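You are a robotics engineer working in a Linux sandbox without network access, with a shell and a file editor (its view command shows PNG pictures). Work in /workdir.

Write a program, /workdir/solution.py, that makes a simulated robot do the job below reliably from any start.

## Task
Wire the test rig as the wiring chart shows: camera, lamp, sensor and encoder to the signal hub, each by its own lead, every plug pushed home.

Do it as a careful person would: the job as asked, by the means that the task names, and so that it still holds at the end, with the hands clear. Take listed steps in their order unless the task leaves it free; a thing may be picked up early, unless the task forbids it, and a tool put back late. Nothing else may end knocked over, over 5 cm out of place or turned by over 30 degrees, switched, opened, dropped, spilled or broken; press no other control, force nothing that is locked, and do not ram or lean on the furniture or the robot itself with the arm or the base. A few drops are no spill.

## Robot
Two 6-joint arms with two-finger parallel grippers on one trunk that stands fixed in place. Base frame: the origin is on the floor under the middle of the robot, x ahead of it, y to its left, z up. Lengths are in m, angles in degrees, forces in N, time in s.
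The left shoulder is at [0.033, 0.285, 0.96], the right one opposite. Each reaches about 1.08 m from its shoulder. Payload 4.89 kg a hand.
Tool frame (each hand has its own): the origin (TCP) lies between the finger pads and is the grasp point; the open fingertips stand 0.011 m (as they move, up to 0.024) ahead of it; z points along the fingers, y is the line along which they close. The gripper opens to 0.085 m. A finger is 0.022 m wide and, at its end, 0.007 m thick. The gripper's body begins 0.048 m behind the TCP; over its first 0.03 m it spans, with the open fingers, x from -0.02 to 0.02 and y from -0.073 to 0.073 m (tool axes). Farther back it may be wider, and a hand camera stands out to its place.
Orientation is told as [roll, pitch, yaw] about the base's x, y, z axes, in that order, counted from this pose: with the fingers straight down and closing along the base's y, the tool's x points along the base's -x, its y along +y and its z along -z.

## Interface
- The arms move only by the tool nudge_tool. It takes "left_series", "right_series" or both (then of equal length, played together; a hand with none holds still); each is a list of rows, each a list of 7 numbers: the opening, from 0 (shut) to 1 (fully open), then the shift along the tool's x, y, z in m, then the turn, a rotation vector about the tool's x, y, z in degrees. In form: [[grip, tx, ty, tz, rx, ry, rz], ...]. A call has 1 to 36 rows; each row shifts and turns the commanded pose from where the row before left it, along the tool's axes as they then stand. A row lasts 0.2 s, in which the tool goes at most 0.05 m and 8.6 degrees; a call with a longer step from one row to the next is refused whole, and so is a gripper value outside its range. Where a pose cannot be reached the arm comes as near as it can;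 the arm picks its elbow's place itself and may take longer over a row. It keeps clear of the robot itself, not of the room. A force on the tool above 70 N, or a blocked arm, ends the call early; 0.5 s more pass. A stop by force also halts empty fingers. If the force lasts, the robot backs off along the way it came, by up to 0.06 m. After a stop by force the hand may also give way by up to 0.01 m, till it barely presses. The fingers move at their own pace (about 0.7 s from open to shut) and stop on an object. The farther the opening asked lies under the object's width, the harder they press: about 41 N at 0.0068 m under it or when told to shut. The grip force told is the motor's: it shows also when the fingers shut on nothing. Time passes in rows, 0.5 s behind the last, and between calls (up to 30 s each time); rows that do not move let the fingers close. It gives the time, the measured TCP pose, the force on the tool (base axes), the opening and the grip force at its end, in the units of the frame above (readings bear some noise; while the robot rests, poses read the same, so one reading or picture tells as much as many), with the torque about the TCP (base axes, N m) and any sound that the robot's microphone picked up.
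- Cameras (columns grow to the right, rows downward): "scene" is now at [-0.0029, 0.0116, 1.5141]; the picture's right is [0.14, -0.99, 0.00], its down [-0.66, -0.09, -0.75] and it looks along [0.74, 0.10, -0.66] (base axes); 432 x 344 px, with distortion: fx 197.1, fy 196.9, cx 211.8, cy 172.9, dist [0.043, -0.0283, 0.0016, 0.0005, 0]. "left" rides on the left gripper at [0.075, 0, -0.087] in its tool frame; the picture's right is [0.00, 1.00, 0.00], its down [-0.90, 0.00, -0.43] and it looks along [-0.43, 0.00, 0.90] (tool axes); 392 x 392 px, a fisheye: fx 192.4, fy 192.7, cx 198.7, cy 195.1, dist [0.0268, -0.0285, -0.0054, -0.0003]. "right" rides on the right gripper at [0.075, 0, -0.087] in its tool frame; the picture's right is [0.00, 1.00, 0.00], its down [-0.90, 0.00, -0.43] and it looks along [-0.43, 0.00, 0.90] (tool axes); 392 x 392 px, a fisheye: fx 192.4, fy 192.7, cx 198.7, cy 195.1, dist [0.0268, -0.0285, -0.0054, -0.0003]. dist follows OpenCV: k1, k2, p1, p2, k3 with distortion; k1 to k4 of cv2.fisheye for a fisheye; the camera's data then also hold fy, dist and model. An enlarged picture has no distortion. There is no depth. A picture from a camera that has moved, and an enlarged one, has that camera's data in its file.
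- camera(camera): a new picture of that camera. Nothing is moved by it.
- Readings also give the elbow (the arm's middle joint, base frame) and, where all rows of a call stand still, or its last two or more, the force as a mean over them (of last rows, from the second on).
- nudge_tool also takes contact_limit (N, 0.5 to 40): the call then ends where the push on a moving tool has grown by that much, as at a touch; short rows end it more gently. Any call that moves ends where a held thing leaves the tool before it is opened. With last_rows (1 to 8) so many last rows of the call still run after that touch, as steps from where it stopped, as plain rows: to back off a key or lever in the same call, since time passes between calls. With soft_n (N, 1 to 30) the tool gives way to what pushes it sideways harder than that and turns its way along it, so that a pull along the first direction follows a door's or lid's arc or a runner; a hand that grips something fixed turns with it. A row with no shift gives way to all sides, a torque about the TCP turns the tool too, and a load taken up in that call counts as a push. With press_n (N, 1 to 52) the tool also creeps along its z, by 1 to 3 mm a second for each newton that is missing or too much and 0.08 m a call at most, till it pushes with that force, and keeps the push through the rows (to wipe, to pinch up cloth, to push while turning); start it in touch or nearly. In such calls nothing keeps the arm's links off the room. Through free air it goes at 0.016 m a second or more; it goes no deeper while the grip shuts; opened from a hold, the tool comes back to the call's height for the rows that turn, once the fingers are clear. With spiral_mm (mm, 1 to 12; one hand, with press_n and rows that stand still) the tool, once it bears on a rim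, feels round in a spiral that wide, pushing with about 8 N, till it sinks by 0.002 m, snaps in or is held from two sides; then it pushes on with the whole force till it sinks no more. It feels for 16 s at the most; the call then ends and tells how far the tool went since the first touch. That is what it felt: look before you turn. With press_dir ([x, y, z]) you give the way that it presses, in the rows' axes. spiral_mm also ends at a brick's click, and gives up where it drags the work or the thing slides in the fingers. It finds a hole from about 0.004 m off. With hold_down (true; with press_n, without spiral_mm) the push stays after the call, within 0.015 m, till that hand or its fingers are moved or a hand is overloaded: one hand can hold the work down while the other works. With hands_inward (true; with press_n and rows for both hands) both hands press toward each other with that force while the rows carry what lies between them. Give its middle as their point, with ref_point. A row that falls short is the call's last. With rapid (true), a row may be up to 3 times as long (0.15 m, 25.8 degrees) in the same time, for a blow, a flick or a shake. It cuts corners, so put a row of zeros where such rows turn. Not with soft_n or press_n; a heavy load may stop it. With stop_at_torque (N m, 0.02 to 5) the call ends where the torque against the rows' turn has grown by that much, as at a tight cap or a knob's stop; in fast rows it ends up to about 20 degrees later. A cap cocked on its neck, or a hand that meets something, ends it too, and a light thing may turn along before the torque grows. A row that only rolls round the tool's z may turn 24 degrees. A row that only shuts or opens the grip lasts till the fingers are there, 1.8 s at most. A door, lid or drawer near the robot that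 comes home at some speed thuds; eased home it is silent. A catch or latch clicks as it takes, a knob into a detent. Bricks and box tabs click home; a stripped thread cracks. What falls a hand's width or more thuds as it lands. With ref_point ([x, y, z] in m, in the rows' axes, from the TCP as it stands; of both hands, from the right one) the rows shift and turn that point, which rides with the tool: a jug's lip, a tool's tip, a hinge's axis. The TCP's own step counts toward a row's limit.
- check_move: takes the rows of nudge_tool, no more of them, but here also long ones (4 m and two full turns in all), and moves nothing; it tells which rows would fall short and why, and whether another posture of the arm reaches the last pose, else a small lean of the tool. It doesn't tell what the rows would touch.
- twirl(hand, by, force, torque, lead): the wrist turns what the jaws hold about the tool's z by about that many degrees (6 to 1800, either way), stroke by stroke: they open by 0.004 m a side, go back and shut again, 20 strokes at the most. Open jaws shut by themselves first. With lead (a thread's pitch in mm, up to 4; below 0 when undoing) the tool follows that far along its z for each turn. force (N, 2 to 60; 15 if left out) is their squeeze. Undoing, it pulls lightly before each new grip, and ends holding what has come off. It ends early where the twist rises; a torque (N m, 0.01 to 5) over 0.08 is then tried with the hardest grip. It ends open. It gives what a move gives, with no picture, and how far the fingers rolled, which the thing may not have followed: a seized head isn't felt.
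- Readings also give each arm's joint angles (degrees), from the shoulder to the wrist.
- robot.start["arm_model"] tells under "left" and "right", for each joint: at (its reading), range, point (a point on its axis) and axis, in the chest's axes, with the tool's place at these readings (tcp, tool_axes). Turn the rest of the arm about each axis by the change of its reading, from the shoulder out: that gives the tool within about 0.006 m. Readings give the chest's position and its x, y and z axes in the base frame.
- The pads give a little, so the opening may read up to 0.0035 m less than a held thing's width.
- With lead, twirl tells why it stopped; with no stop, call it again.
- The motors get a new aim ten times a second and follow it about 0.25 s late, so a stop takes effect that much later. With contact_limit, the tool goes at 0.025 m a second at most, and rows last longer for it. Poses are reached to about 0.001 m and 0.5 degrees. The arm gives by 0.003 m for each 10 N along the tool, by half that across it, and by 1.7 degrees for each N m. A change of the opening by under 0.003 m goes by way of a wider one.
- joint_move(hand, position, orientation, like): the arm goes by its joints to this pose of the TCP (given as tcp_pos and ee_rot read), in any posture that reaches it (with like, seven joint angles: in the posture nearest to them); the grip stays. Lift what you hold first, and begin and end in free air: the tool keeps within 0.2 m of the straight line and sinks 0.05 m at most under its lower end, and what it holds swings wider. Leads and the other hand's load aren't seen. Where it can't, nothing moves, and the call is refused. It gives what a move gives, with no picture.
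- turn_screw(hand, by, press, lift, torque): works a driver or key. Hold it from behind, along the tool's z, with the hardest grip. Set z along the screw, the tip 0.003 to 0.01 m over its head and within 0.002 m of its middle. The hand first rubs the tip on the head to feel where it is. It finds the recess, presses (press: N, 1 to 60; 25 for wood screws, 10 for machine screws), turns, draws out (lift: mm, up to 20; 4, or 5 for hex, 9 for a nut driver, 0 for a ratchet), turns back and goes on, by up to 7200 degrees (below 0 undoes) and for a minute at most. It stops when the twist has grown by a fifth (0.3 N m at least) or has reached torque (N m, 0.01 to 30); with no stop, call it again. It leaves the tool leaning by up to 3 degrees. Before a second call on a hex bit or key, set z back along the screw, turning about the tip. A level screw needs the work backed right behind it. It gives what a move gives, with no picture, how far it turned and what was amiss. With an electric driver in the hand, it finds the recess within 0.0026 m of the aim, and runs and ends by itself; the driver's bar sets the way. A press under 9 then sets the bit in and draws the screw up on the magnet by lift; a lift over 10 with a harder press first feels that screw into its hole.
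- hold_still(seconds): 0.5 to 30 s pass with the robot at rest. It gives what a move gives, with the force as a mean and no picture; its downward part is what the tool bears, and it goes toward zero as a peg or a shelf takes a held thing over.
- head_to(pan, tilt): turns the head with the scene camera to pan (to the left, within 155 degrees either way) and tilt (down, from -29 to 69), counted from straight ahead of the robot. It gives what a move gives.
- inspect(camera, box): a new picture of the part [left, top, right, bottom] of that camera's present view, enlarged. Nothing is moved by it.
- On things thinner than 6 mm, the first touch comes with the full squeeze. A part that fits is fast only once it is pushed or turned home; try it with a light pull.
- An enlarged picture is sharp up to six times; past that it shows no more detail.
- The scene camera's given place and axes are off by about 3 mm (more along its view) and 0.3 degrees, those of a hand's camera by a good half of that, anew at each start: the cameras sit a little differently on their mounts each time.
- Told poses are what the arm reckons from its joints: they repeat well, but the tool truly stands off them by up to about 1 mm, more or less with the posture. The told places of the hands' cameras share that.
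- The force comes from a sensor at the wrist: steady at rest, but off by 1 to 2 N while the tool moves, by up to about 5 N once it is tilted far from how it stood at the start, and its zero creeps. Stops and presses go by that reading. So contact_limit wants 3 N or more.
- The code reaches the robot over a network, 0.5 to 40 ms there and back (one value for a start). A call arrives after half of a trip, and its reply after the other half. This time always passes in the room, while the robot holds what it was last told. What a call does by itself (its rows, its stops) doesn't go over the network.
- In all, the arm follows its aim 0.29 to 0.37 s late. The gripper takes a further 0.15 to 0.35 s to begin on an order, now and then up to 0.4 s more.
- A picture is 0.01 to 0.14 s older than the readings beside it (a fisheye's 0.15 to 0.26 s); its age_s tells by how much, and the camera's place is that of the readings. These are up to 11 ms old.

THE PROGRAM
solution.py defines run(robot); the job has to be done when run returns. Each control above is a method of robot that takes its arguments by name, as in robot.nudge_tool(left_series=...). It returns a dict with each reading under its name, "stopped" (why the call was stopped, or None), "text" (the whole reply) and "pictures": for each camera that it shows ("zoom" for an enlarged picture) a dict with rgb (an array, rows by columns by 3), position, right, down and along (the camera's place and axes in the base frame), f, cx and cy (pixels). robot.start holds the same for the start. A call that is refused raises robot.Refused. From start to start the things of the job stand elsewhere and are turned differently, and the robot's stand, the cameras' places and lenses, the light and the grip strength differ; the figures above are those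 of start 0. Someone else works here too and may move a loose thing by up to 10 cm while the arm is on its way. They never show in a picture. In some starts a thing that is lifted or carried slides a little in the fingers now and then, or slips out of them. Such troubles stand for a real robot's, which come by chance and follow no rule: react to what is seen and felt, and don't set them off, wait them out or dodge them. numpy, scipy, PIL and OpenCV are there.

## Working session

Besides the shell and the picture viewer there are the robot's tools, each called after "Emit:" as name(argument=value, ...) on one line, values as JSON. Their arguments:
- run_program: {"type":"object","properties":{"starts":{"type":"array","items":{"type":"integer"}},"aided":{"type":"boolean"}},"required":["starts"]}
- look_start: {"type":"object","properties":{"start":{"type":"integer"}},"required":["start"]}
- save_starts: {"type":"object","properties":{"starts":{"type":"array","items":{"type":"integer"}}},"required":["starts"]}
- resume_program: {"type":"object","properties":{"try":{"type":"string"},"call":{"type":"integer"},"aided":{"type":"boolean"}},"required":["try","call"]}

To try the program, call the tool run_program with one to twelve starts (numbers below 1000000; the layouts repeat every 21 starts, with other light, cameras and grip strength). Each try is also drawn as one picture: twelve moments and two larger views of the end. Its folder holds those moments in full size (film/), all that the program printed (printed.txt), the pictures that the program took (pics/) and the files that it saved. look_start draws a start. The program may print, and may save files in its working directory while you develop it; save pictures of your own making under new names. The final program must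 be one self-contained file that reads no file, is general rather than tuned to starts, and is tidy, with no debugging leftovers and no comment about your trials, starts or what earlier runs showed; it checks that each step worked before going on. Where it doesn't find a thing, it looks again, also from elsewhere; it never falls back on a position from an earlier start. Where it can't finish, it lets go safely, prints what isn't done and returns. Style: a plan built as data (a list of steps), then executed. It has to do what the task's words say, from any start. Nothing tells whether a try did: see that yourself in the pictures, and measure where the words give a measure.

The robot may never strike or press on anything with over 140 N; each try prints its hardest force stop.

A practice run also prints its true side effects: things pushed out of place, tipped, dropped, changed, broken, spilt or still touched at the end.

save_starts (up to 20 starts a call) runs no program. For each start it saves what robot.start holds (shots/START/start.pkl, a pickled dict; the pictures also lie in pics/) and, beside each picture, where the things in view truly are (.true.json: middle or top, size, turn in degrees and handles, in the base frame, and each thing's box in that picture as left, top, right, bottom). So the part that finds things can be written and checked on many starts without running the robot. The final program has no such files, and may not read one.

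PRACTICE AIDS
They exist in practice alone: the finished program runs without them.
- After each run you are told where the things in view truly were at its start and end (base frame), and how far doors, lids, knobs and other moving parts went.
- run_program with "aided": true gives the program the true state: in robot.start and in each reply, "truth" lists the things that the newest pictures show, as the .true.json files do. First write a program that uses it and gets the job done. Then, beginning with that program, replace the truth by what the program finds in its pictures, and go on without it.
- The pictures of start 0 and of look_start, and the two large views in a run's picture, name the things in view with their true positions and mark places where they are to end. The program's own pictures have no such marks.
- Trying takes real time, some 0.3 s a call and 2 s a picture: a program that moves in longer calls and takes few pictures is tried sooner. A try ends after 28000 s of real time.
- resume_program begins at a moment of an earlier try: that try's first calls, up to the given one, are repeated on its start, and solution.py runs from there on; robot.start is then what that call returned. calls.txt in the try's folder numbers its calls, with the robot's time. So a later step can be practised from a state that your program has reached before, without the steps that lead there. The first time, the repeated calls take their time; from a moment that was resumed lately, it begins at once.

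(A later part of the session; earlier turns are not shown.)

```bash
cd /workdir && sed -n 140,620p solution.py
```

```text
        self.pose = frame.inverse().then(Pose(np.array(picture["position"], float), axes)).shifted(correction)
        self.focal = np.array([picture["f"], picture.get("fy", picture["f"])])
        self.centre = np.array([picture["cx"], picture["cy"]])
        self.fisheye = picture.get("model") == "fisheye"
        self.size = np.array(self.rgb.shape[1::-1])

    def project(self, points):
        """Pixels of points: exact in enlarged pictures, good enough to aim in wide ones."""
        local = self.pose.local(points)
        if self.fisheye:
            off_axis = np.maximum(np.linalg.norm(local[..., :2], axis=-1, keepdims=True), 1e-9)
            flat = local[..., :2] * np.arctan2(off_axis, local[..., 2:]) / off_axis
        else:
            flat = local[..., :2] / np.maximum(local[..., 2:], 1e-6)
        return flat * self.focal + self.centre

    def box_round(self, point, radius):
        """The part of the picture to enlarge so as to see this far to either side of a point."""
        half = np.minimum(self.focal[0] * radius / distance(point, self.pose.at) / self.size[0], 0.45) * self.size
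        middle = np.clip(self.project(point), half + 1, self.size - half - 1)
        return [int(round(edge)) for edge in (*(middle - half), *(middle + half))]

    def rays(self, pixels):
        flat = (np.asarray(pixels) - self.centre) / self.focal
        return unit(np.concatenate([flat, np.ones_like(flat[..., :1])], -1) @ self.pose.axes.T)

    def onto(self, points, plane_point, normal):
        """Slides points along their lines of sight onto a plane."""
        sight = np.asarray(points) - self.pose.at
        return self.pose.at + sight * ((plane_point - self.pose.at) @ normal / (sight @ normal))[..., None]

    def margin(self, points):
        """How many pixels inside the picture each point lies."""
        pixels = self.project(points)
        return np.minimum(pixels, self.size - 1 - pixels).min(-1)

    def sample(self, image, points, mode=cv2.INTER_LINEAR):
        pixels = self.project(points).astype(np.float32)
        return cv2.remap(image, pixels[..., 0], pixels[..., 1], mode)

    def seen_at(self, points):
        """The lead colours that show at a raster of points."""
        return self.sample(self.labels, points, cv2.INTER_NEAREST)

    @cached_property
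    def grey(self):
        return self.rgb.astype(np.float32).mean(2)

    @cached_property
    def hsv(self):
        """Hue, saturation and value, with the colour cast of the grey parts taken out."""
        rgb = self.rgb.astype(np.float32)
        high, low = rgb.max(2), rgb.min(2)
        greys = rgb[(high - low < 0.3 * high) & (high > 50)]
        if len(greys) > 500:
            rgb = rgb / np.median(greys / greys.mean(1, keepdims=True), 0).astype(np.float32)
        return cv2.split(cv2.cvtColor(cv2.GaussianBlur(rgb, (0, 0), 0.6), cv2.COLOR_RGB2HSV))

    @cached_property
    def chroma(self):
        return self.hsv[1] * self.hsv[2]

    @cached_property
    def labels(self):
        """Each pixel's lead colour: a value of LABELS, else 0."""
        hue, saturation, _ = self.hsv
        nearby = cv2.dilate(self.chroma, np.ones((5, 5), np.uint8))
        coloured = (saturation > 0.3) & (self.chroma > np.maximum(20, 0.4 * nearby))
        labels = np.zeros(hue.shape, np.uint8)
        for colour, middle in HUES.items():
            labels[coloured & (np.abs(wrap(hue - middle)) < 24)] = LABELS[colour]
        return labels


def mosaic(views, layer, points, mode=cv2.INTER_LINEAR):
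    """Samples a layer at a raster of points, each from the picture that shows it best."""
    best = np.argmax([view.margin(points) for view in views], 0)
    return np.choose(best, [view.sample(getattr(view, layer), points, mode) for view in views])


def peaks(score, threshold, spacing):
    """Local maxima as (value, column, row), best first, to a fraction of a pixel."""
    size = 2 * int(spacing) + 1
    tops = (score > threshold) & (score >= cv2.dilate(score, np.ones((size, size), np.uint8)))
    found = []
    for row, column in np.argwhere(tops[1:-1, 1:-1]) + 1:
        lines = score[row, column - 1:column + 2], score[row - 1:row + 2, column]
        shift = [0.5 * (a - c) / min((a - b) + (c - b), -1e-9) for a, b, c in lines]
        found.append((float(score[row, column]), column + shift[0], row + shift[1]))
    return sorted(found, reverse=True)


def ring_match(image, pixel, radius):
    """How well each spot of a head-on picture matches a socket's ring, out to a radius."""
    half = int(round(radius / pixel))
    out = pixel * np.hypot(*np.mgrid[-half:half + 1, -half:half + 1])
    ring = np.clip(np.minimum(out - HOLE_RADIUS, RING_RADIUS - out) / pixel + 0.5, 0, 1)
    ring = cv2.GaussianBlur(ring.astype(np.float32), (0, 0), 0.7)
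    return np.pad(cv2.matchTemplate(image, ring, cv2.TM_CCOEFF_NORMED), half)


def spot_ring(view, expected, reach, radius):
    """Where a ring shows on the faces within reach of its expected place, or None."""
    pixel = 0.0004
    half = int((reach + radius) / pixel) + 2
    across, down = -pixel * LEFT, -pixel * UP
    corner = expected - half * (across + down)
    image = view.sample(view.grey, grid(corner, across, down, 2 * half + 1, 2 * half + 1))
    found = peaks(ring_match(image, pixel, radius), 0.7, 10)
    return corner + found[0][1] * across + found[0][2] * down if found else None


# ---------------------------------------------------------------- the rig and its chart

class Link(namedtuple("Link", "colour device port")):
    """A row of the chart: a lead's colour and the numbers of its two sockets."""

    @property
    def sockets(self):
        return self.port, self.device


def rings_in(views, middle):
    """The longest row of rings in head camera pictures, from the left, on an upright plane through a point."""
    pixel = 0.001
    across, down = -pixel * LEFT, -pixel * UP
    corner = middle - 500 * across - 250 * down
    image = mosaic(views, "grey", grid(corner, across, down, 1000, 500))
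    score = np.max([ring_match(image, pixel * scale, 0.0135) for scale in (0.75, 0.87, 1.0, 1.15, 1.3)], 0)
    rings = np.array([corner + u * across + v * down for _, u, v in peaks(score, 0.68, 12)[:30]])
    row = []
    for first in range(len(rings)):
        for second in range(first):
            along = unit(rings[first] - rings[second])
            near = np.linalg.norm(np.cross(rings - rings[first], along), axis=1) < 0.003
            if abs(along[2]) < 0.3 and near.sum() > len(row):
                row = list(rings[near])
    return np.array(sorted(row, key=lambda ring: -ring[1]))


def front_edge(views):
    """The x at which the bench's top ends."""
    points = patch((-0.36, -0.1), (-0.3, 0.3), 0.0)
    profile = np.percentile(mosaic(views, "grey", points), 75, axis=0)
    drops = np.flatnonzero(profile[:-6] < 0.87 * profile[6:])
    return points[0, drops[-1] if len(drops) else 0, 0]


class Rig:
    """The row of sockets, and the x of the bench's front edge.

    The hub's four ports stand closest together, and their pitch gives the scale.
    """

    def __init__(self, pictures, rings):
        view = View(pictures[0])
        sight = view.onto(rings, rings.mean(0), UP) - view.pose.at
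        gaps = distance(sight[1:], sight[:-1])
        first = int(np.argmin([gaps[k:k + 3].sum() for k in range(len(gaps) - 2)]))
        places = view.pose.at + sight * 3 * PORT_PITCH / gaps[first:first + 3].sum()
        slope = np.polyfit(places[:, 1], places[:, 0], 1)[0]
        self.frame = Pose(places.mean(0) - SOCKET_HEIGHT * UP, turned(yaw=-np.degrees(np.arctan(slope))))
        self.sockets = self.frame.local(places) * LEFT + SOCKET_HEIGHT * UP
        self.ports = list(range(first, first + 4))
        self.devices = [k for k in range(len(places)) if k not in self.ports]
        self.front = front_edge([View(picture, self.frame) for picture in pictures])

    def seat(self, socket):
        """The pose of a plug that is home in a socket."""
        return BASE.shifted(self.sockets[socket] - PLUG_HALF[0] * AHEAD)

    def label(self, views, socket):
        """The lettering over a socket, as an ink picture."""
        pixel = 0.0005
        half = 0.015 if socket in self.ports else 0.033
        points = grid(self.sockets[socket] + [0.0, half, 0.0315], -pixel * LEFT, -pixel * UP, int(2 * half / pixel), 39)
        view = max(views, key=lambda view: view.margin(self.sockets[socket]))
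        return view.sample(view.grey, points, cv2.INTER_CUBIC)

    def offset_in(self, view):
        """By how much the row stands off its expected pose in a hand camera's picture, or None."""
        pairs = [(socket, ring) for socket in self.sockets
                 if view.margin(socket) > 25 and (ring := spot_ring(view, socket, 0.018, 0.0135)) is not None]
        if len(pairs) < 4:
            return None
        sockets, rings = np.array(pairs).transpose(1, 0, 2)

        def offset(change):
            return Pose(0.01 * change[:3], turned(yaw=0.4 * change[3]))

        def misfit(change):
            return np.append((view.project(offset(change).world(sockets)) - view.project(rings)) / 0.4, change)

        fit = least_squares(misfit, np.zeros(4), loss="soft_l1")
        return offset(fit.x) if np.median(np.abs(fit.fun)) < 2.5 else None


def ink_mask(ink):
    low, high = np.percentile(ink, [30, 99])
    return ink >= low + 0.45 * (high - low)


def lettering(ink):
    """Lettering cut to its bounds and brought to one size, for comparing."""
    rows, columns = np.nonzero(ink_mask(ink))
    cut = ink[rows.min():rows.max() + 1, columns.min():columns.max() + 1]
    shape = cv2.GaussianBlur(cv2.resize(cut, (64, 20), interpolation=cv2.INTER_LINEAR), (0, 0), 1.0).ravel()
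    return (shape - shape.mean()) / (shape.std() * np.sqrt(shape.size) + 1e-9)


def last_letter(ink):
    columns = np.flatnonzero(ink_mask(ink).any(0))
    breaks = np.flatnonzero(np.diff(columns) > 2)
    first = columns[breaks[-1] + 1] if len(breaks) else columns[0]
    return ink[:, max(first - 2, 0):columns[-1] + 3]


def pair_up(printed, labels):
    """For each piece of lettering the label that reads the same, or None if one is in doubt."""
    likeness = np.array([[lettering(a) @ lettering(b) for b in labels] for a in printed])
    rows, columns = linear_sum_assignment(-likeness)
    return columns if likeness[rows, columns].min() > 0.45 else None


def read_chart(view, middle, rig, rig_views):
    """The chart's rows from the top, or None. A row reads: device, coloured lead, hub port."""
    pixel = 0.0005
    across, down = -pixel * LEFT, -pixel * UP
    points = grid(middle - 600 * across - 450 * down, across, down, 1200, 900)
    grey = view.sample(view.grey, points, cv2.INTER_CUBIC)
    colours = view.seen_at(points)
    bright = (grey > 0.6 * np.percentile(grey, 98)).astype(np.uint8)
    bright = cv2.morphologyEx(bright, cv2.MORPH_OPEN, np.ones((7, 7), np.uint8))
    outlines = cv2.findContours(bright, cv2.RETR_EXTERNAL, cv2.CHAIN_APPROX_SIMPLE)[0]
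    rows = []
    for colour, label in LABELS.items():
        _, _, boxes, middles = cv2.connectedComponentsWithStats((colours == label).astype(np.uint8))
        for (left, _, width, height, _), (column, row) in zip(boxes[1:], middles[1:]):
            boards = [o for o in outlines if cv2.pointPolygonTest(o, (float(column), float(row)), False) > 0]
            if width > max(120, 5 * height) and boards:
                edge, _, span, _ = cv2.boundingRect(boards[0])
                ink = -grey[int(row - 0.115 * width):int(row + 0.07 * width)]
                words = ink[:, edge + 10:left - 6], ink[:, left + width + 6:edge + span - 10]
                if all(word.size for word in words):
                    rows.append((row, colour, *words))
    rows.sort(key=lambda row: row[0])
    if len({row[1] for row in rows}) != len(rig.devices) or len(rows) != len(rig.devices):
        return None
    devices = pair_up([row[2] for row in rows], [rig.label(rig_views, k) for k in rig.devices])
    ports = pair_up([last_letter(row[3]) for row in rows], [rig.label(rig_views, k) for k in rig.ports])
    if devices is None or ports is None:
        return None
    return [Link(row[1], rig.devices[d], rig.ports[p]) for row, d, p in zip(rows, devices, ports)]


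# ---------------------------------------------------------------- plugs and leads

EDGE_SHADE = 0.0001  # by this much a plug's colour ends short of its true outline
PLUG_TOP = patch((-0.012, 0.012), (-0.005, 0.005), PLUG_HALF[2])
COURSE_STEP = 0.005


def plug_distance(points):
    """Signed distance from points in a plug's frame to its body and sleeve."""
    body = box_distance(np.abs(points) - (PLUG_HALF - PLUG_EDGE_RADIUS)) - PLUG_EDGE_RADIUS
    x = points[..., 0]
    side = np.hypot(points[..., 1], points[..., 2]) - np.interp(x, [SLEEVE_END, -PLUG_HALF[0]], SLEEVE_RADII)
    return np.minimum(body, np.maximum(side, np.maximum(SLEEVE_END - x, x)))


def passing(view, rays, plug):
    """How far each line of sight passes outside a plug (below 0: through it), and where, in its frame."""
    origin, rays = plug.local(view.pose.at), rays @ plug.axes
    depths = -(rays @ origin)[:, None] + np.arange(-0.029, 0.0205, 0.001)
    points = origin + depths[..., None] * rays[:, None]
    gaps = plug_distance(points)
    return gaps.min(1) + EDGE_SHADE, points[np.arange(len(rays)), gaps.argmin(1)]


def outline(view, colour):
    """Points on the sharp parts of a colour's rim, each moved to where the colour falls off most steeply."""
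    mask = (view.labels == LABELS[colour]).astype(np.uint8)
    rims = cv2.findContours(mask, cv2.RETR_LIST, cv2.CHAIN_APPROX_NONE)[0]
    rims = [rim[:, 0] for rim in rims if len(rim) > 12]
    if not rims:
        return np.zeros((0, 2))
    points = np.concatenate(rims)
    smooth = cv2.GaussianBlur(mask.astype(np.float32), (0, 0), 1.5)
    outward = -np.stack(np.gradient(smooth)[::-1], -1)[points[:, 1], points[:, 0]]
    outward = unit(outward + 1e-9)
    steps = np.arange(-4, 4.1, 0.5)
    probes = (points[:, None] + steps[:, None] * outward[:, None]).astype(np.float32)
    chroma = cv2.remap(view.chroma, probes[..., 0], probes[..., 1], cv2.INTER_LINEAR)
    inside, outside = chroma[:, :6].mean(1), chroma[:, -6:].mean(1)
    fall = np.maximum(-np.diff(chroma), 0)
    fall = np.maximum(fall - 0.5 * fall.max(1, keepdims=True), 0) + 1e-9
    points = points + outward * (fall @ (steps[1:] - 0.25) / fall.sum(1))[:, None]
    sharp = inside - outside > np.maximum(10, 0.3 * inside)
    return points[sharp & (np.minimum(points, view.size - 1 - points).min(1) > 3)]


Fit = namedtuple("Fit", "pose filled covered matched")


def fit_plug(view, colour, guesses, slack, gripped=False):
    """Fits a plug's shape to its outline in a picture, beginning from each of the guesses; the first is favoured.

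    slack tells how far the plug may differ from a guess: three shifts and three turns, in its
    own frame. The result tells which share of its top shows the colour, which share shows
    another lead, and how many m of outline agree with it. The sides of a gripped plug lie
    in the shade of the pads and are left out.
    """
    rim = view.rays(outline(view, colour))
    rim = rim[np.linalg.norm(np.cross(guesses[0].at - view.pose.at, rim), axis=1) < 0.05]
    pixel = distance(guesses[0].at, view.pose.at) / view.focal[0]
    noise = max(0.5 * pixel, 0.00012)

    def varied(guess, change):
        change = change * slack
        return guess.then(Pose(change[:3], turned(*change[3:])))

    def near(plug, width):
        off, where = passing(view, rim, plug)
        usable = where[:, 0] > SLEEVE_END + 0.001
        if gripped:
            usable &= (np.abs(where[:, 1]) < 0.006) | (where[:, 0] < -PLUG_HALF[0])
        return rim[usable & (np.abs(off) < width)]

    def misfit(change, guess, rays, width):
        off = passing(view, rays, varied(guess, change))[0]
        return np.concatenate([off / np.hypot(width, off) * 7.5 / np.sqrt(len(rays)), change])

    fits = []
    for guess in guesses:
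        change = np.zeros(6)
        for width in 1.5 * noise + np.array([0.003, 0.001, 0.0]):
            rays = near(varied(guess, change), 3 * width)
            if len(rays) >= 20:
                change = least_squares(misfit, change, args=(guess, rays[::len(rays) // 110 + 1], width),
                                       max_nfev=12, ftol=1e-3).x
        pose = varied(guess, change)
        shown = view.seen_at(pose.world(PLUG_TOP))
        filled = (shown == LABELS[colour]).mean()
        fits.append(Fit(pose, filled, (shown > 0).mean() - filled, pixel * len(near(pose, 2.5 * noise))))
    return max(fits, key=lambda fit: fit.matched * (fit.filled + fit.covered) * (1.4 if fit is fits[0] else 1.0))


def fit_cable(view, colour, guess):
    """The pose of a lying cable near a guess (x along it), or None."""
    lines = []
    for turn in range(-30, 31, 3):
        pose = guess.then(Pose(np.zeros(3), turned(yaw=turn)))
        shown = view.seen_at(pose.world(patch((-0.012, 0.012), (-0.014, 0.014), 0.0))) == LABELS[colour]
        profile = np.convolve(shown.mean(1), [-0.1, -0.1, 0.0, 0.3, 0.4, 0.3, 0.0, -0.1, -0.1], "same")
        lines += [(value - 0.005 * abs(row - 14), turn, 0.001 * (row - 14)) for row, value in enumerate(profile)]
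    value, turn, shift = max(lines)
    return guess.then(Pose(shift * level(turn + 90), turned(yaw=turn))) if value > 0.65 else None


def plug_stencil(yaw, shear, half):
    """Weights that match a lying plug in a map; shear is how far the map shifts a point per m of height."""
    axes = turned(yaw=yaw)

    def shape(xs, radii, height):
        corners = np.array([[x, side * r, top * r * height] for x, r in zip(xs, radii)
                            for side in (-1, 1) for top in (-1, 1)]) @ axes.T
        flat = 1000 * (corners[:, :2] + corners[:, 2:] * shear) + half
        mask = np.zeros((2 * half + 1,) * 2, np.uint8)
        cv2.fillConvexPoly(mask, cv2.convexHull(np.round(flat * 16).astype(np.int32)), 1, shift=4)
        return mask > 0

    body = shape((-0.0143, 0.0143), (0.0068, 0.0068), 0.9)
    sleeve = shape((SLEEVE_END, -0.015), (0.0035, 0.005), 0.4) & ~body
    cable = shape((-0.04, SLEEVE_END), (0.005, 0.003), 1.0)
    around = shape((-0.021, 0.027), (0.0105, 0.0105), 1.0) & ~(body | sleeve | cable)
    inside = body + 2.0 * sleeve
    return (inside / inside.sum() - 0.8 * around / around.sum()).astype(np.float32)


class Bench:
    """What lies on the bench, from pictures taken at one place.

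    For each link, plugged tells the plug's pose for each socket that holds one, and loose
    lists the poses of its other plugs. Maps have columns along x and rows along y.
    """

    RASTER = patch((-0.36, 0.04), (-0.47, 0.47), CABLE_RADIUS)

    def __init__(self, views, rig, links):
        self.views = views
        self.map = self.seen_at(self.RASTER)
        self.front = rig.front
        self.plugged, self.loose = {}, {}
        for link in links:
            ends = {socket: self.plug_at(link.colour, rig.seat(socket)) for socket in link.sockets}
            self.plugged[link] = {socket: plug for socket, plug in ends.items() if plug}
            self.loose[link] = self.loose_plugs(link.colour, list(self.plugged[link].values()))

    def seen_at(self, points):
        return mosaic(self.views, "labels", points, cv2.INTER_NEAREST)

    def seen_on(self, plug, height):
        """The pose in which a plug shows on a level plane."""
        return Pose(self.views[0].onto(plug.at, height * UP, UP), plug.axes)

    def lookup(self, image, points):
        """The values of a map at points."""
        cells = np.round(1000 * (np.asarray(points) - self.RASTER[0, 0])).astype(int)
        return image[np.clip(cells[..., 1], 0, image.shape[0] - 1), np.clip(cells[..., 0], 0, image.shape[1] - 1)]

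    def plugs(self, link):
        return [*self.plugged[link].values(), *self.loose[link]]

    def room(self, labels):
        """A map of how far each spot is from the leads with these labels."""
        taken = np.isin(self.map, list(labels)) & (self.RASTER[..., 0] > self.front)
        return np.minimum(0.001 * cv2.distanceTransform((~taken).astype(np.uint8), cv2.DIST_L2, 5), 1.0)

    def is_slipping(self, link):
        """Whether a lead that is not plugged in runs over the bench's edge and has a plug missing."""
        beyond = patch((self.front - 0.012, self.front - 0.007), (-BENCH_HALF_WIDTH, BENCH_HALF_WIDTH), CABLE_RADIUS)
        hangs_over = np.sum(self.seen_at(beyond) == LABELS[link.colour]) > 8
        return hangs_over and not self.plugged[link] and len(self.loose[link]) < 2

    def view_of(self, point):
        return max(self.views, key=lambda view: view.margin(point))

    def clutter(self, colour, plug):
        """What shows round a lying plug without being part of it: for each square mm a label and its place."""
        view, points = self.view_of(plug.at), patch((-0.015, 0.015), (-0.022, 0.022), 0.0)
        labels = view.seen_at(plug.world(points))
        points, labels = points[labels > 0], labels[labels > 0]
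        outside = passing(view, unit(plug.world(points) - view.pose.at), plug)[0] > 0.003
        foreign = outside | (labels != LABELS[colour])
        return labels[foreign], points[foreign]

    def plug_at(self, colour, seat):
        """The pose of a plug that sits in a socket, home or not, or None."""
        view = self.view_of(seat.at)
        if (view.seen_at(seat.world(PLUG_TOP - 0.004 * AHEAD)) == LABELS[colour]).mean() < 0.25:
            return None
        fit = fit_plug(view, colour, [seat], [0.005, 0.001, 0.0002, 1, 1, 2])
        x, y, _ = seat.local(fit.pose.at)
        inside = x > -PIN_LENGTH - 0.001 and abs(y) < 0.004 and abs(fit.pose.yaw) < 12
        return fit.pose if inside and fit.filled > 0.4 and fit.filled + fit.covered > 0.7 else None

    def loose_plugs(self, colour, plugged):
        """The poses of a colour's plugs that lie on the bench, the clearest first."""
        raster = self.RASTER + (PLUG_HALF[2] - CABLE_RADIUS) * UP
        shown = self.seen_at(raster) * (raster[..., 0] > self.front - 0.02)
        own = (shown == LABELS[colour]).astype(np.float32)
        evidence = np.pad(own + 0.5 * ((shown > 0) - own), 70)
        eye = self.views[0].pose.at
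        found = []
        for _, column, row in peaks(cv2.GaussianBlur(own, (0, 0), 5), 0.5, 9)[:8] * (len(plugged) < 2):
            column, row = int(round(column)), int(round(row))
            spot = raster[row, column]
            shear = (spot - eye)[:2] / (eye - spot)[2]
            window = evidence[row:row + 141, column:column + 141]
            yaws = range(-180, 180, 8)
            scores = np.array([cv2.matchTemplate(window, plug_stencil(yaw, shear, 48), cv2.TM_CCORR) for yaw in yaws])
            for value, u, v in peaks(scores.max(0), 0.55, 5):
                yaw = yaws[np.argmax(scores[:, round(v), round(u)])]
                found.append((value, Pose(spot + 0.001 * np.array([u - 22, v - 22, 0]), turned(yaw=yaw))))
        taken = [self.seen_on(plug, PLUG_HALF[2]) for plug in plugged]
        for _, plug in sorted(found, key=lambda item: -item[0]):
            spine = plug.world(np.outer((-0.015, 0.0, 0.01), AHEAD))
            apart = all(plug_distance(other.local(spine)).min() > 0.004 for other in taken)
            if apart and self.front - 0.005 < plug.at[0] < 0:
                taken.append(plug)
        return taken[len(plugged):2]

    def follow(self, seed, strength, to_plug):
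        """Points along a cable, both ways from a spot, till it meets a plug or is lost under other leads."""
        def scores(point, yaws):
            ways = np.array([level(yaw) for yaw in yaws])
            return self.lookup(strength, point + ways[:, None] * np.arange(0.002, 0.015, 0.001)[:, None]).mean(1)

        def onward(yaw):
            points, seen, turns = [seed], 1, np.arange(-40, 41, 4)
            while len(points) < min(seen + 8, CABLE_LENGTH / COURSE_STEP) and self.lookup(to_plug, points[-1]) > 0.003:
```

```bash
cd /workdir && sed -n 620,1120p solution.py
```

```text
            while len(points) < min(seen + 8, CABLE_LENGTH / COURSE_STEP) and self.lookup(to_plug, points[-1]) > 0.003:
                ahead = scores(points[-1], yaw + turns) - 0.002 * np.abs(turns)
                if ahead.max() < 0.2:
                    break
                yaw += turns[np.argmax(ahead)]
                points.append(points[-1] + COURSE_STEP * level(yaw))
                if self.lookup(strength, points[-1]) > 0.5:
                    seen = len(points)
            return points[:seen]

        yaws = np.arange(0, 180, 5)
        yaw = yaws[np.argmax(scores(seed, yaws) + scores(seed, yaws + 180))]
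        return np.array(onward(yaw + 180)[:0:-1] + onward(yaw))

    def cable_spots(self, colour, plugs):
        """Yields poses along a lead's cable, x toward the nearer end, each with how far it lies from the middle.

        Stretches are followed from the barest spots. What is not seen of the cable is shared out between
        a stretch's ends by how far they lie from a plug. Mirror images in the boxes' faces are left out.
        """
        own = (self.map == LABELS[colour]) & (self.RASTER[..., 0] < 0)
        strength = cv2.GaussianBlur(np.where(own, 1.0, 0.4 * (self.map > 0)).astype(np.float32), (0, 0), 1.5)
        to_plug = np.ones(own.shape)
        for plug in plugs:
            to_plug = np.clip(plug_distance(self.seen_on(plug, CABLE_RADIUS).local(self.RASTER)), 0, to_plug)
        seeds = self.RASTER[(strength > 0.6) & (to_plug > 0.02) & (self.RASTER[..., 0] > self.front + 0.02)]
        room = self.room(set(LABELS.values()) - {LABELS[colour]})
        for _ in range(3):
            if not len(seeds):
                return
            points = self.follow(seeds[np.argmax(self.lookup(room, seeds))], strength, to_plug)
            seeds = seeds[distance(seeds[:, None], points).min(1) > 0.008]
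            along = COURSE_STEP * (np.arange(len(points)) - (len(points) - 1) / 2)
            first, last = self.lookup(to_plug, points[[0, -1]])
            along += (CABLE_LENGTH / 2 - along[-1]) * (first - last) / (first + last + 0.003)
            for step in range(2, len(points) - 2, 2):
                outward = np.copysign(1, along[step]) * (points[step + 1] - points[step - 1])
                yield Pose(points[step], turned(yaw=heading(outward))), abs(along[step])


# ---------------------------------------------------------------- the robot

FINGERS_DOWN = np.diag([-1.0, 1.0, -1.0])
FULL_OPENING = 0.085
FINGER_LENGTH = 0.0235
FINGER_HALF_WIDTH = 0.011
FINGER_THICKNESS = 0.007
SPARE_REACH = 0.018
MOST_ROWS = 36
ROW_TIME = 0.2


class Stance(namedtuple("Stance", "at yaw tilt roll", defaults=[0.0])):
    """A place of the TCP. The fingers point toward the heading yaw by tilt, and to the left of it by roll."""

    @property
    def pose(self):
        return Pose(self.at, turned(self.roll, -self.tilt, self.yaw) @ FINGERS_DOWN)

    @property
    def tip_height(self):
        """The height of the lowest corner of the fingertips."""
        return self.at[2] - np.abs(self.pose.axes[2]) @ [FINGER_HALF_WIDTH, FINGER_THICKNESS, FINGER_LENGTH]

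    def shifted(self, by):
        return self._replace(at=self.at + by)

    def lifted_to(self, tip_height):
        return self.shifted((tip_height - self.tip_height) * UP)


def gripper_hull(opening):
    """Points on the outside of a gripper that is nearly shut, in its tool frame."""
    depths = [-0.25, -0.10, -0.09, -0.07, -0.02, -0.012, FINGER_LENGTH]
    widths = [0.04, 0.037, 0.02, 0.019, 0.013, 0.011, FINGER_HALF_WIDTH]
    spans = np.array([0.025, 0.025, 0.045, 0.052, 0.03, 0.013, FINGER_THICKNESS]) + opening / 2
    points = []
    for z in np.concatenate([np.arange(FINGER_LENGTH, -0.03, -0.005), np.arange(-0.03, -0.25, -0.02)]):
        x, y = np.interp(z, depths, widths), np.interp(z, depths, spans)
        points += product((-x, 0.0, x), (-y, -opening / 2, opening / 2, y), [z])
    points += product((-0.055, 0.095), (-0.02, 0.02), (-0.08, -0.12))
    return np.array(points)


def block_clearance(points):
    """How far points stay from the blocks that the arms keep out of."""
    points = np.asarray(points)[:, None]
    return box_distance(np.maximum(KEEP_OUT[:, 0] - points, points - KEEP_OUT[:, 1])).min()


def finger_line(view, tool):
    """How far the line between the open fingers shows beside its told place, along the tool's y."""
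    pixel, half, most = 0.0002, 140, 60
    points = grid(np.array([FINGER_HALF_WIDTH, -half * pixel, 0.012]), pixel * LEFT, pixel * UP, 2 * half + 1, 45)
    edges = np.gradient(cv2.GaussianBlur(view.sample(view.grey, tool.world(points)), (0, 0), 1.5).mean(0))
    symmetry = -np.convolve(edges, edges)[2 * half - most:2 * half + most + 1]
    return (np.argmax(symmetry) - most) * pixel / 2


class Body:
    """The robot's controls, with its newest readings."""

    def __init__(self, robot):
        self.robot = robot
        self.readings = dict(robot.start)

    def call(self, control, **arguments):
        try:
            reply = getattr(self.robot, control)(**arguments)
        except self.robot.Refused as refusal:
            raise Setback(f"{control} was refused: {refusal}") from refusal
        self.readings.update(reply)
        return reply

    def enlarged(self, camera, box):
        return self.call("inspect", camera=camera, box=box)["pictures"]["zoom"]


class Head:
    def __init__(self, body):
        self.body = body
        self.wide = View(body.readings["pictures"]["scene"])

    def turn_to(self, point):
        sight = point - self.wide.pose.at
        self.body.call("head_to", pan=heading(sight), tilt=float(np.degrees(np.arcsin(-unit(sight)[2]))))
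        self.body.call("hold_still", seconds=0.5)
        self.wide = View(self.body.call("camera", camera="scene")["pictures"]["scene"])

    def pictures(self, frame, points, radius):
        return [self.body.enlarged("scene", self.wide.box_round(frame.world(point), radius)) for point in points]


class Arm:
    """One arm.

    frame is the rig's pose as its own camera sees it, floor the height at which it feels the
    bench, and camera_error how far that camera's told place is off along the tool's y.
    """

    def __init__(self, body, name):
        self.body, self.name, self.side = body, name, HANDS[name]
        self.frame = BASE
        self.floor = 0.0
        self.camera_error = 0.0
        self.opening = FULL_OPENING
        self.wide = View(body.readings["pictures"][name], self.pose)
        model = body.readings["arm_model"][name]
        joints, axes, tcp = np.array(model["point"]), np.array(model["axis"]), np.array(model["tcp"])
        self.shoulder = joints[0] + body.readings["chest position"]
        self.wrist_step = abs((joints[6] - joints[5]) @ axes[5])
        self.hand_length = abs((tcp - joints[5]) @ axes[6])
        self.wrist_offset = (joints[6] - joints[0]) @ axes[1]
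        self.length = sum(np.linalg.norm(np.cross(joints[a] - joints[b], axes[1])) for a, b in ((1, 3), (3, 4)))

    def reading(self, name):
        return self.body.readings[f"{self.name}_{name}"]

    @property
    def pose(self):
        in_base = Pose(np.array(self.reading("tcp_pos")), turned(*self.reading("ee_rot")) @ FINGERS_DOWN)
        return self.frame.inverse().then(in_base)

    @property
    def stance(self):
        pose = self.pose
        roll, pitch, yaw = Rotation.from_matrix(pose.axes @ FINGERS_DOWN).as_euler("xyz", degrees=True)
        return Stance(pose.at, self.unwound(yaw), -pitch, roll)

    def unwound(self, yaw):
        """A heading, counted so that the way to any other stays within the wrist's range."""
        return wrap(yaw + 20 * self.side) - 20 * self.side

    def reach_left(self, stance):
        """By how many m the arm could stretch farther than to a stance; below 0 if it is no place for the arm."""
        pose, shoulder = stance.pose, self.frame.local(self.shoulder)
        wrist = pose.at - self.hand_length * pose.axes[:, 2] - shoulder
        swing = heading(wrist) - np.degrees(np.arcsin(np.clip(self.wrist_offset / np.hypot(*wrist[:2]), -1, 1)))
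        sideways = level(swing + 90)
        forearm_end = wrist - self.wrist_offset * sideways - self.wrist_step * unit(np.cross(pose.axes[:, 2], sideways))
        if abs(self.unwound(stance.yaw) - swing) > 160 or block_clearance([shoulder + forearm_end]) < 0.06:
            return -1.0
        return self.length - np.linalg.norm(forearm_end)

    def reaching(self, tips, yaw):
        """The most upright stance that has the fingertips at a point, or None. It leans outward to gain reach."""
        outward = level(heading(tips - self.frame.local(self.shoulder)) - yaw)
        for lean in range(0, 41, 10):
            stance = Stance(tips, yaw, *(lean * outward[:2]))
            stance = stance.shifted(-FINGER_LENGTH * stance.pose.axes[:, 2])
            if self.reach_left(stance) > SPARE_REACH:
                return stance
        return None

    def drawn_in(self, stance):
        """A stance, shifted along the bench toward the shoulder as far as the arm's reach asks."""
        across = (self.frame.local(self.shoulder) - stance.at) * LEFT
        stances = (stance.shifted(share * across) for share in np.arange(0, 1, 0.05))
        return next((shifted for shifted in stances if self.reach_left(shifted) > SPARE_REACH), stance)

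    def aloft(self, point):
        """A stance with the TCP at a point, or None. The higher that is, the more the fingers point along the arm."""
        share = np.clip((point[2] - 0.2) / 0.3, 0, 1)
        outward = heading(point - self.frame.local(self.shoulder))
        stances = [Stance(point, share * outward, 20 + share * more) for more in (45, 60)]
        return next((stance for stance in stances if self.reach_left(stance) > SPARE_REACH), None)

    def nudge(self, rows, **options):
        grip = self.opening / FULL_OPENING
        return self.body.call("nudge_tool", **{f"{self.name}_series": [[grip, *map(float, row)] for row in rows]},
                              **options)

    def course(self, stances, pace):
        """Steps from the measured stance through the given ones, at most pace long: place and angles of each."""
        steps = [np.hstack(self.stance)]
        for stance in stances:
            goal = np.hstack(stance._replace(yaw=self.unwound(stance.yaw)))
            count = max(distance(goal[:3], steps[-1][:3]) / pace, distance(goal[3:], steps[-1][3:]) / 6.5, 1)
            steps += list(np.linspace(steps[-1], goal, int(np.ceil(count)) + 1)[1:])
        return np.array(steps)

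    @staticmethod
    def rows_along(course):
        poses = [Stance(step[:3], *step[3:]).pose for step in course]
        moves = [before.inverse().then(after) for before, after in zip(poses, poses[1:])]
        return [[*move.at, *Rotation.from_matrix(move.axes).as_rotvec(degrees=True)] for move in moves]

    def move(self, *stances, pace=0.045, settle=False, hang=0.0):
        """Goes through free air.

        settle waits at the end, so that a picture shows the hand at rest. With a lead that hangs down
        by hang, each change of speed is spread over one of its swings, so that it keeps still.
        """
        spread = max(1, round(2 * np.pi * np.sqrt(hang / 9.81) / ROW_TIME))
        length = MOST_ROWS - spread - 1
        for way in (stances, stances[-1:]):
            course = self.course(way, pace)
            for first in range(0, len(course) - 1, length):
                part = np.pad(course[first:first + length + 1], ((spread - 1,) * 2, (0, 0)), "edge")
                rows = self.rows_along(sliding_window_view(part, spread, axis=0).mean(-1))
                stopped = self.nudge(rows + [np.zeros(6)] * 2 * settle)["stopped"]
                if stopped:
                    raise Setback(f"the {self.name} arm was {stopped}")
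            if distance(self.pose.at, stances[-1].at) < 0.006:
                return
        if distance(self.pose.at, stances[-1].at) > 0.015:
            raise Setback(f"the {self.name} arm fell short")

    def feel(self, *stances, limit=5.0, pace=0.005):
        """Goes slowly until the push on the tool has grown by the limit; gives the reply."""
        return self.nudge(self.rows_along(self.course(stances, pace))[:MOST_ROWS], contact_limit=limit)

    def grip(self, opening):
        """Opens or shuts the fingers; gives the gap at which they end."""
        self.opening = opening
        self.nudge([np.zeros(6)])
        return self.reading("finger_gap")

    def look(self, point, radius):
        box = self.wide.box_round(self.pose.local(point), radius)
        return View(self.body.enlarged(self.name, box), self.frame, -self.camera_error * self.pose.axes[:, 1])


# ---------------------------------------------------------------- choosing what to do

PLUG_OPENING = 0.025
CABLE_OPENING = 0.016
HULLS = {opening: gripper_hull(opening) for opening in (PLUG_OPENING, CABLE_OPENING)}
TILTS = (20, 10, 0, 30)
LOW_TIPS = 0.0015
TIPS_OVER_CABLE = 0.0048
DROP_HEIGHT = 0.008
STANDOFF = 0.035
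RAISED_ZONE = -0.12  # beyond this x the leads that are plugged in hang in the air
PLUG_HANG = CABLE_LENGTH + PLUG_LENGTH - SLEEVE_END  # how far a lead hangs down from one of its plugs
HANG_CLEARANCE = 0.05
BEND_LOSS = 0.022  # of a cable's length, this much is lost where it bends out of the fingers
LEG_SPACING = 0.048  # a lead springs back to a U with its plugs this far apart

# A way to take hold of a lead; spot is the pose of the plug or of the bit of cable that is gripped.
Hold = namedtuple("Hold", "cost arm spot stance opening")

# The two parts of a cable to either side of a hold: the length of the longer, the heading in which that
# one is laid down, counted from the fingers', and by how much the shorter then turns away from it.
Legs = namedtuple("Legs", "longer heading splay")

# A way to move a lead: the stances that lift it till it hangs free by hang, and those that lay it down.
# Its plugs come to lie about a landing, but for one that is held, which goes to a socket.
Move = namedtuple("Move", "cost hold up down hang landing socket")


def plug_stance(plug, tilt, tip_height=LOW_TIPS):
    """The stance with the pads on a plug's body, and the fingertips that high over its underside."""
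    stance = Stance(plug.at, plug.yaw, tilt).lifted_to(plug.at[2] - PLUG_HALF[2] + tip_height)
    return stance.shifted(-(0.002 + (stance.at - plug.at)[2] * np.tan(np.radians(tilt))) * level(plug.yaw))


def flanks(inner, outer, half_length, height):
    """Rasters to both sides of a frame's x axis."""
    strip = patch((-half_length, half_length), (inner, outer), height)
    return np.concatenate([strip, strip * [1, -1, 1]])


def trailing(spot, away, hang):
    """The way of the fingertips that lays down what hangs from them, drawing it straight, and ends over a spot."""
    start = at_height(spot, 0.0) - (hang + 0.03) * away
    arc = [start + hang * (out * away + up * UP) for out, up in ((0.0, 1.0), (0.44, 0.74), (0.81, 0.4))]
    return [start - 0.02 * away + (hang + 0.035) * UP, *arc, at_height(spot, DROP_HEIGHT)]


def drawing(touch, goal):
    """The way of a held plug that lays its hanging lead down as a V, from where the other plug touches to a goal.

    It gives the points of that way, the V's tip and the pose in which the other plug comes to lie.
    """
    half = (at_height(goal, 0.0) - touch) / 2
    bend = touch + half - np.sqrt(0.23 ** 2 - half @ half) * AHEAD
    out = unit(bend - touch)
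    turn = touch + 0.25 * (out + UP)
    way = [touch + (PLUG_HANG + HANG_CLEARANCE) * UP, touch + PLUG_HANG * UP,
           touch + 0.15 * out + 0.4 * UP, turn, at_height((turn + goal) / 2, 0.19)]
    return way, bend, Pose(at_height(touch + 0.069 * out, PLUG_HALF[2]), turned(yaw=heading(-out)))


def strain(spare_reach):
    """The cost of working near the end of an arm's reach."""
    return 12 * max(0.0, 0.05 - spare_reach)


def nearness(gaps, enough):
    """Falls from 1 to 0 as gaps grow to enough."""
    return 1 - np.minimum(gaps / enough, 1)


def doubt(point, tried, radius=0.02):
    """The cost of trying again near places that were tried to no avail."""
    return sum(2.0 for at in tried if distance(at, point) < radius)


def cheapest(options):
    return min(options, key=lambda option: option[0], default=None)


class Planner:
    """Weighs the ways to get on with one lead, from one look at the bench.

    failed lists the places at which a hold on the lead has failed, landed those to which it was laid before.
    """

    def __init__(self, rig, arms, bench, link, failed, landed):
        self.rig, self.arms, self.bench, self.failed, self.landed = rig, arms, bench, failed, landed
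        self.colour, self.label = link.colour, LABELS[link.colour]
        self.sockets = link.sockets
        self.plugged, self.loose = bench.plugged[link], bench.loose[link]
        others = [other for other in bench.loose if other != link]
        self.own_plugs = bench.plugs(link)
        self.other_plugs = [plug for other in others for plug in bench.plugs(other)]
        self.fixed_labels = [LABELS[other.colour] for other in others if bench.plugged[other]]
        self.room = bench.room([LABELS[other.colour] for other in others])
        self.room_to_fixed = bench.room(self.fixed_labels)
        self.meets_fixed = self.meets(self.fixed_labels)
        self.meets_loose = self.meets([LABELS[other.colour] for other in others if not bench.plugged[other]])

    def meets(self, labels):
        """Whether the lead touches or crosses one with any of these labels."""
        return np.any(self.bench.room(labels)[self.bench.map == self.label] < 0.0035)

    def other_socket(self, socket):
        return sum(self.sockets) - socket

    def is_snagged(self, plug):
        """Whether the fingers would catch the plug's own cable along with it, or one that is off the bench."""
        labels, points = self.bench.clutter(self.colour, plug)
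        over_sleeve = self.bench.seen_at(plug.world(patch((SLEEVE_END, -0.012), (-0.002, 0.002), SLEEVE_RADII[1])))
        raised = [label for label in LABELS.values() if label == self.label or np.mean(over_sleeve == label) > 0.1
                  or (label in self.fixed_labels and plug.at[0] > RAISED_ZONE)]
        return np.sum(np.isin(labels, raised) & (np.abs(points[:, 1]) < 0.016)) > 12

    def is_clear(self, stance, opening, held=None):
        """Whether the gripper stays off the rig and all plugs but the one that it holds, and its body off the leads."""
        points = stance.pose.world(HULLS[opening])
        near = [plug for plug in self.own_plugs + self.other_plugs
                if plug is not held and distance(plug.at, stance.at) < 0.1]
        return (block_clearance(points) > 0.003 and points[HULLS[opening][:, 2] < -0.04, 2].min() > 0.03
                and all(plug_distance(plug.local(points)).min() > 0.002 for plug in near))

    def all_clear(self, stances, opening):
        return all(stance and self.is_clear(stance, opening) for stance in stances)

    def reach_left_at(self, socket, arm, tilt):
        return arm.reach_left(plug_stance(self.rig.seat(socket), tilt).shifted(0.01 * AHEAD))

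    def is_handy(self, plug, socket):
        """Whether an arm could take a plug from about there to a socket."""
        return any(min(self.reach_left_at(socket, arm, tilt), arm.reach_left(plug_stance(plug, tilt)) - 0.02)
                   > SPARE_REACH for arm, tilt in product(self.arms, TILTS[:2]))

    # ------------------------------------------------------------ by a plug

    def holds_on_loose(self):
        for plug in self.loose:
            over = self.bench.seen_at(plug.world(patch((-0.013, 0.022), (-0.004, 0.004), PLUG_HALF[2])))
            if np.mean((over > 0) & (over != self.label)) > 0.06:
                continue
            crowded = len(self.bench.clutter(self.colour, plug)[0]) > 15
            risk = 5 * self.is_snagged(plug) + 2.5 * doubt(plug.at, self.failed)
            for arm, (rank, tilt) in product(self.arms, enumerate(TILTS)):
                stance = plug_stance(plug, tilt)
                spare = arm.reach_left(stance)
                if spare > SPARE_REACH and self.is_clear(stance, PLUG_OPENING, plug):
                    cost = risk + 0.2 * rank + crowded * (0.3 + 0.02 * tilt) + strain(spare)
                    yield Hold(cost, arm, plug, stance, PLUG_OPENING)

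    def holds_on_plugged(self, socket):
        plug = BASE.shifted(self.plugged[socket].at)
        for arm in self.arms:
            spare = self.reach_left_at(socket, arm, TILTS[0])
            if spare > SPARE_REACH:
                cost = strain(spare) + doubt(plug.at, self.failed)
                yield Hold(cost, arm, plug, plug_stance(plug, TILTS[0]), PLUG_OPENING)

    def holds_for(self, socket, holds):
        """Those of the holds in which the plug can be pushed into a socket."""
        for hold in holds:
            spare = self.reach_left_at(socket, hold.arm, hold.stance.tilt)
            if spare > SPARE_REACH:
                yield hold._replace(cost=hold.cost + strain(spare))

    def landings(self, socket):
        """The ways to lay the lead down while one plug goes to a socket: cost, points and landing, the best first."""
        goal, rest = self.rig.seat(socket).at - STANDOFF * AHEAD, self.rig.sockets[self.other_socket(socket)]
        options = []
        for x, apart in product((-0.05, -0.065, -0.08, -0.1), np.arange(0.12, 0.35, 0.015)):
            touch = np.array([x, goal[1] + apart * np.sign(rest[1] - goal[1]), 0.0])
            way, bend, plug = drawing(touch, goal)
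            body = plug.world(np.outer((-0.02, 0.0, 0.025), AHEAD))
            to_plugs = min((distance(other.at, plug.at) for other in self.other_plugs), default=1.0)
            cost = (2 * nearness(self.bench.lookup(self.room, body).min(), 0.045) + 3 * nearness(to_plugs, 0.07)
                    + 3 * nearness(self.bench.lookup(self.room_to_fixed, body).min(), 0.05)
                    + 15 * max(self.rig.front - 0.02 - bend[0], 0) + 2 * abs(plug.at[1] - rest[1])
                    + doubt(plug.at, self.landed, 0.08))
            if abs(touch[1]) < BENCH_HALF_WIDTH - 0.04:
                options.append((cost, way, plug))
        return sorted(options, key=lambda option: option[0])

    def best_landing(self, arm, socket):
        """The best of the landings that an arm can make: cost, stances and landing; or None."""
        for cost, points, plug in self.landings(socket):
            way = [arm.aloft(point) for point in points]
            if self.all_clear(way, PLUG_OPENING) and self.is_handy(plug, self.other_socket(socket)):
                return cost, way, plug
        return None

    def is_crossed(self, plug, socket):
        """Whether the lead bends away from its other socket once this plug is in that one."""
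        across = self.rig.sockets[self.other_socket(socket)][1] - self.rig.sockets[socket][1]
        return any(plug.local(other.at)[1] * across < -0.001 for other in self.loose if not self.plugged)

    def hoisting(self, hold):
        """The stances that lift a held plug till its lead hangs free, or None.

        A lead that meets a fixed one is drawn out lengthwise meanwhile, so that it does not lift that one.
        """
        first = hold.stance.shifted(0.05 * UP + min(-0.06 - hold.spot.at[0], 0) * AHEAD)
        for pull in (0.3, 0.22, 0.14, 0.0):
            shift = self.meets_fixed * pull * hold.spot.ahead[1]
            way = [first, *(hold.arm.aloft(np.array([-0.1, np.clip(first.at[1] + share * shift, -0.35, 0.35), height]))
                            for share, height in ((0.8, 0.15), (1.0, 0.3), (1.0, PLUG_HANG + HANG_CLEARANCE)))]
            if self.all_clear(way, PLUG_OPENING):
                return way
        return None

    def best_first_connection(self, holds):
        """The cheapest move that lifts the whole lead by a plug and takes that one to a socket, or None."""
        moves = []
        for arm, socket in product(self.arms, self.sockets):
            hold = cheapest(self.holds_for(socket, [
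                hold._replace(cost=hold.cost + 1.2 * self.is_crossed(hold.spot, socket))
                for hold in holds if hold.arm is arm]))
            if hold and (up := self.hoisting(hold)) and (found := self.best_landing(arm, socket)):
                cost, down, landing = found
                moves.append(Move(hold.cost + cost / 2, hold, up, down, PLUG_HANG, landing, socket))
        return cheapest(moves)

    # ------------------------------------------------------------ by the cable

    def holds_on_cable(self):
        """Holds on bare bits of the cable, the best first, each with its legs."""
        lead = self.bench.RASTER[self.bench.map == self.label]
        options = []
        for spot, off_middle in self.bench.cable_spots(self.colour, self.loose):
            beside = self.bench.seen_at(spot.world(flanks(0.006, 0.018, 0.014, 0.0)))
            under = self.bench.seen_at(spot.world(patch((-0.012, 0.012), (-0.004, 0.004), 0.0)))
            stray = np.mean(beside > 0) + np.mean((under > 0) & (under != self.label))
            if spot.at[0] < self.rig.front + 0.003 or abs(spot.at[1]) > BENCH_HALF_WIDTH - 0.01 or stray > 0.08:
                continue
            inside = np.copysign(90, spot.local(lead.mean(0))[1])
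            for arm, turn in product(self.arms, (0, 180)):
                grip = spot.then(Pose(np.zeros(3), turned(yaw=turn)))
                stance = Stance(grip.at, grip.yaw, 0).lifted_to(LOW_TIPS)
                spare = arm.reach_left(stance)
```

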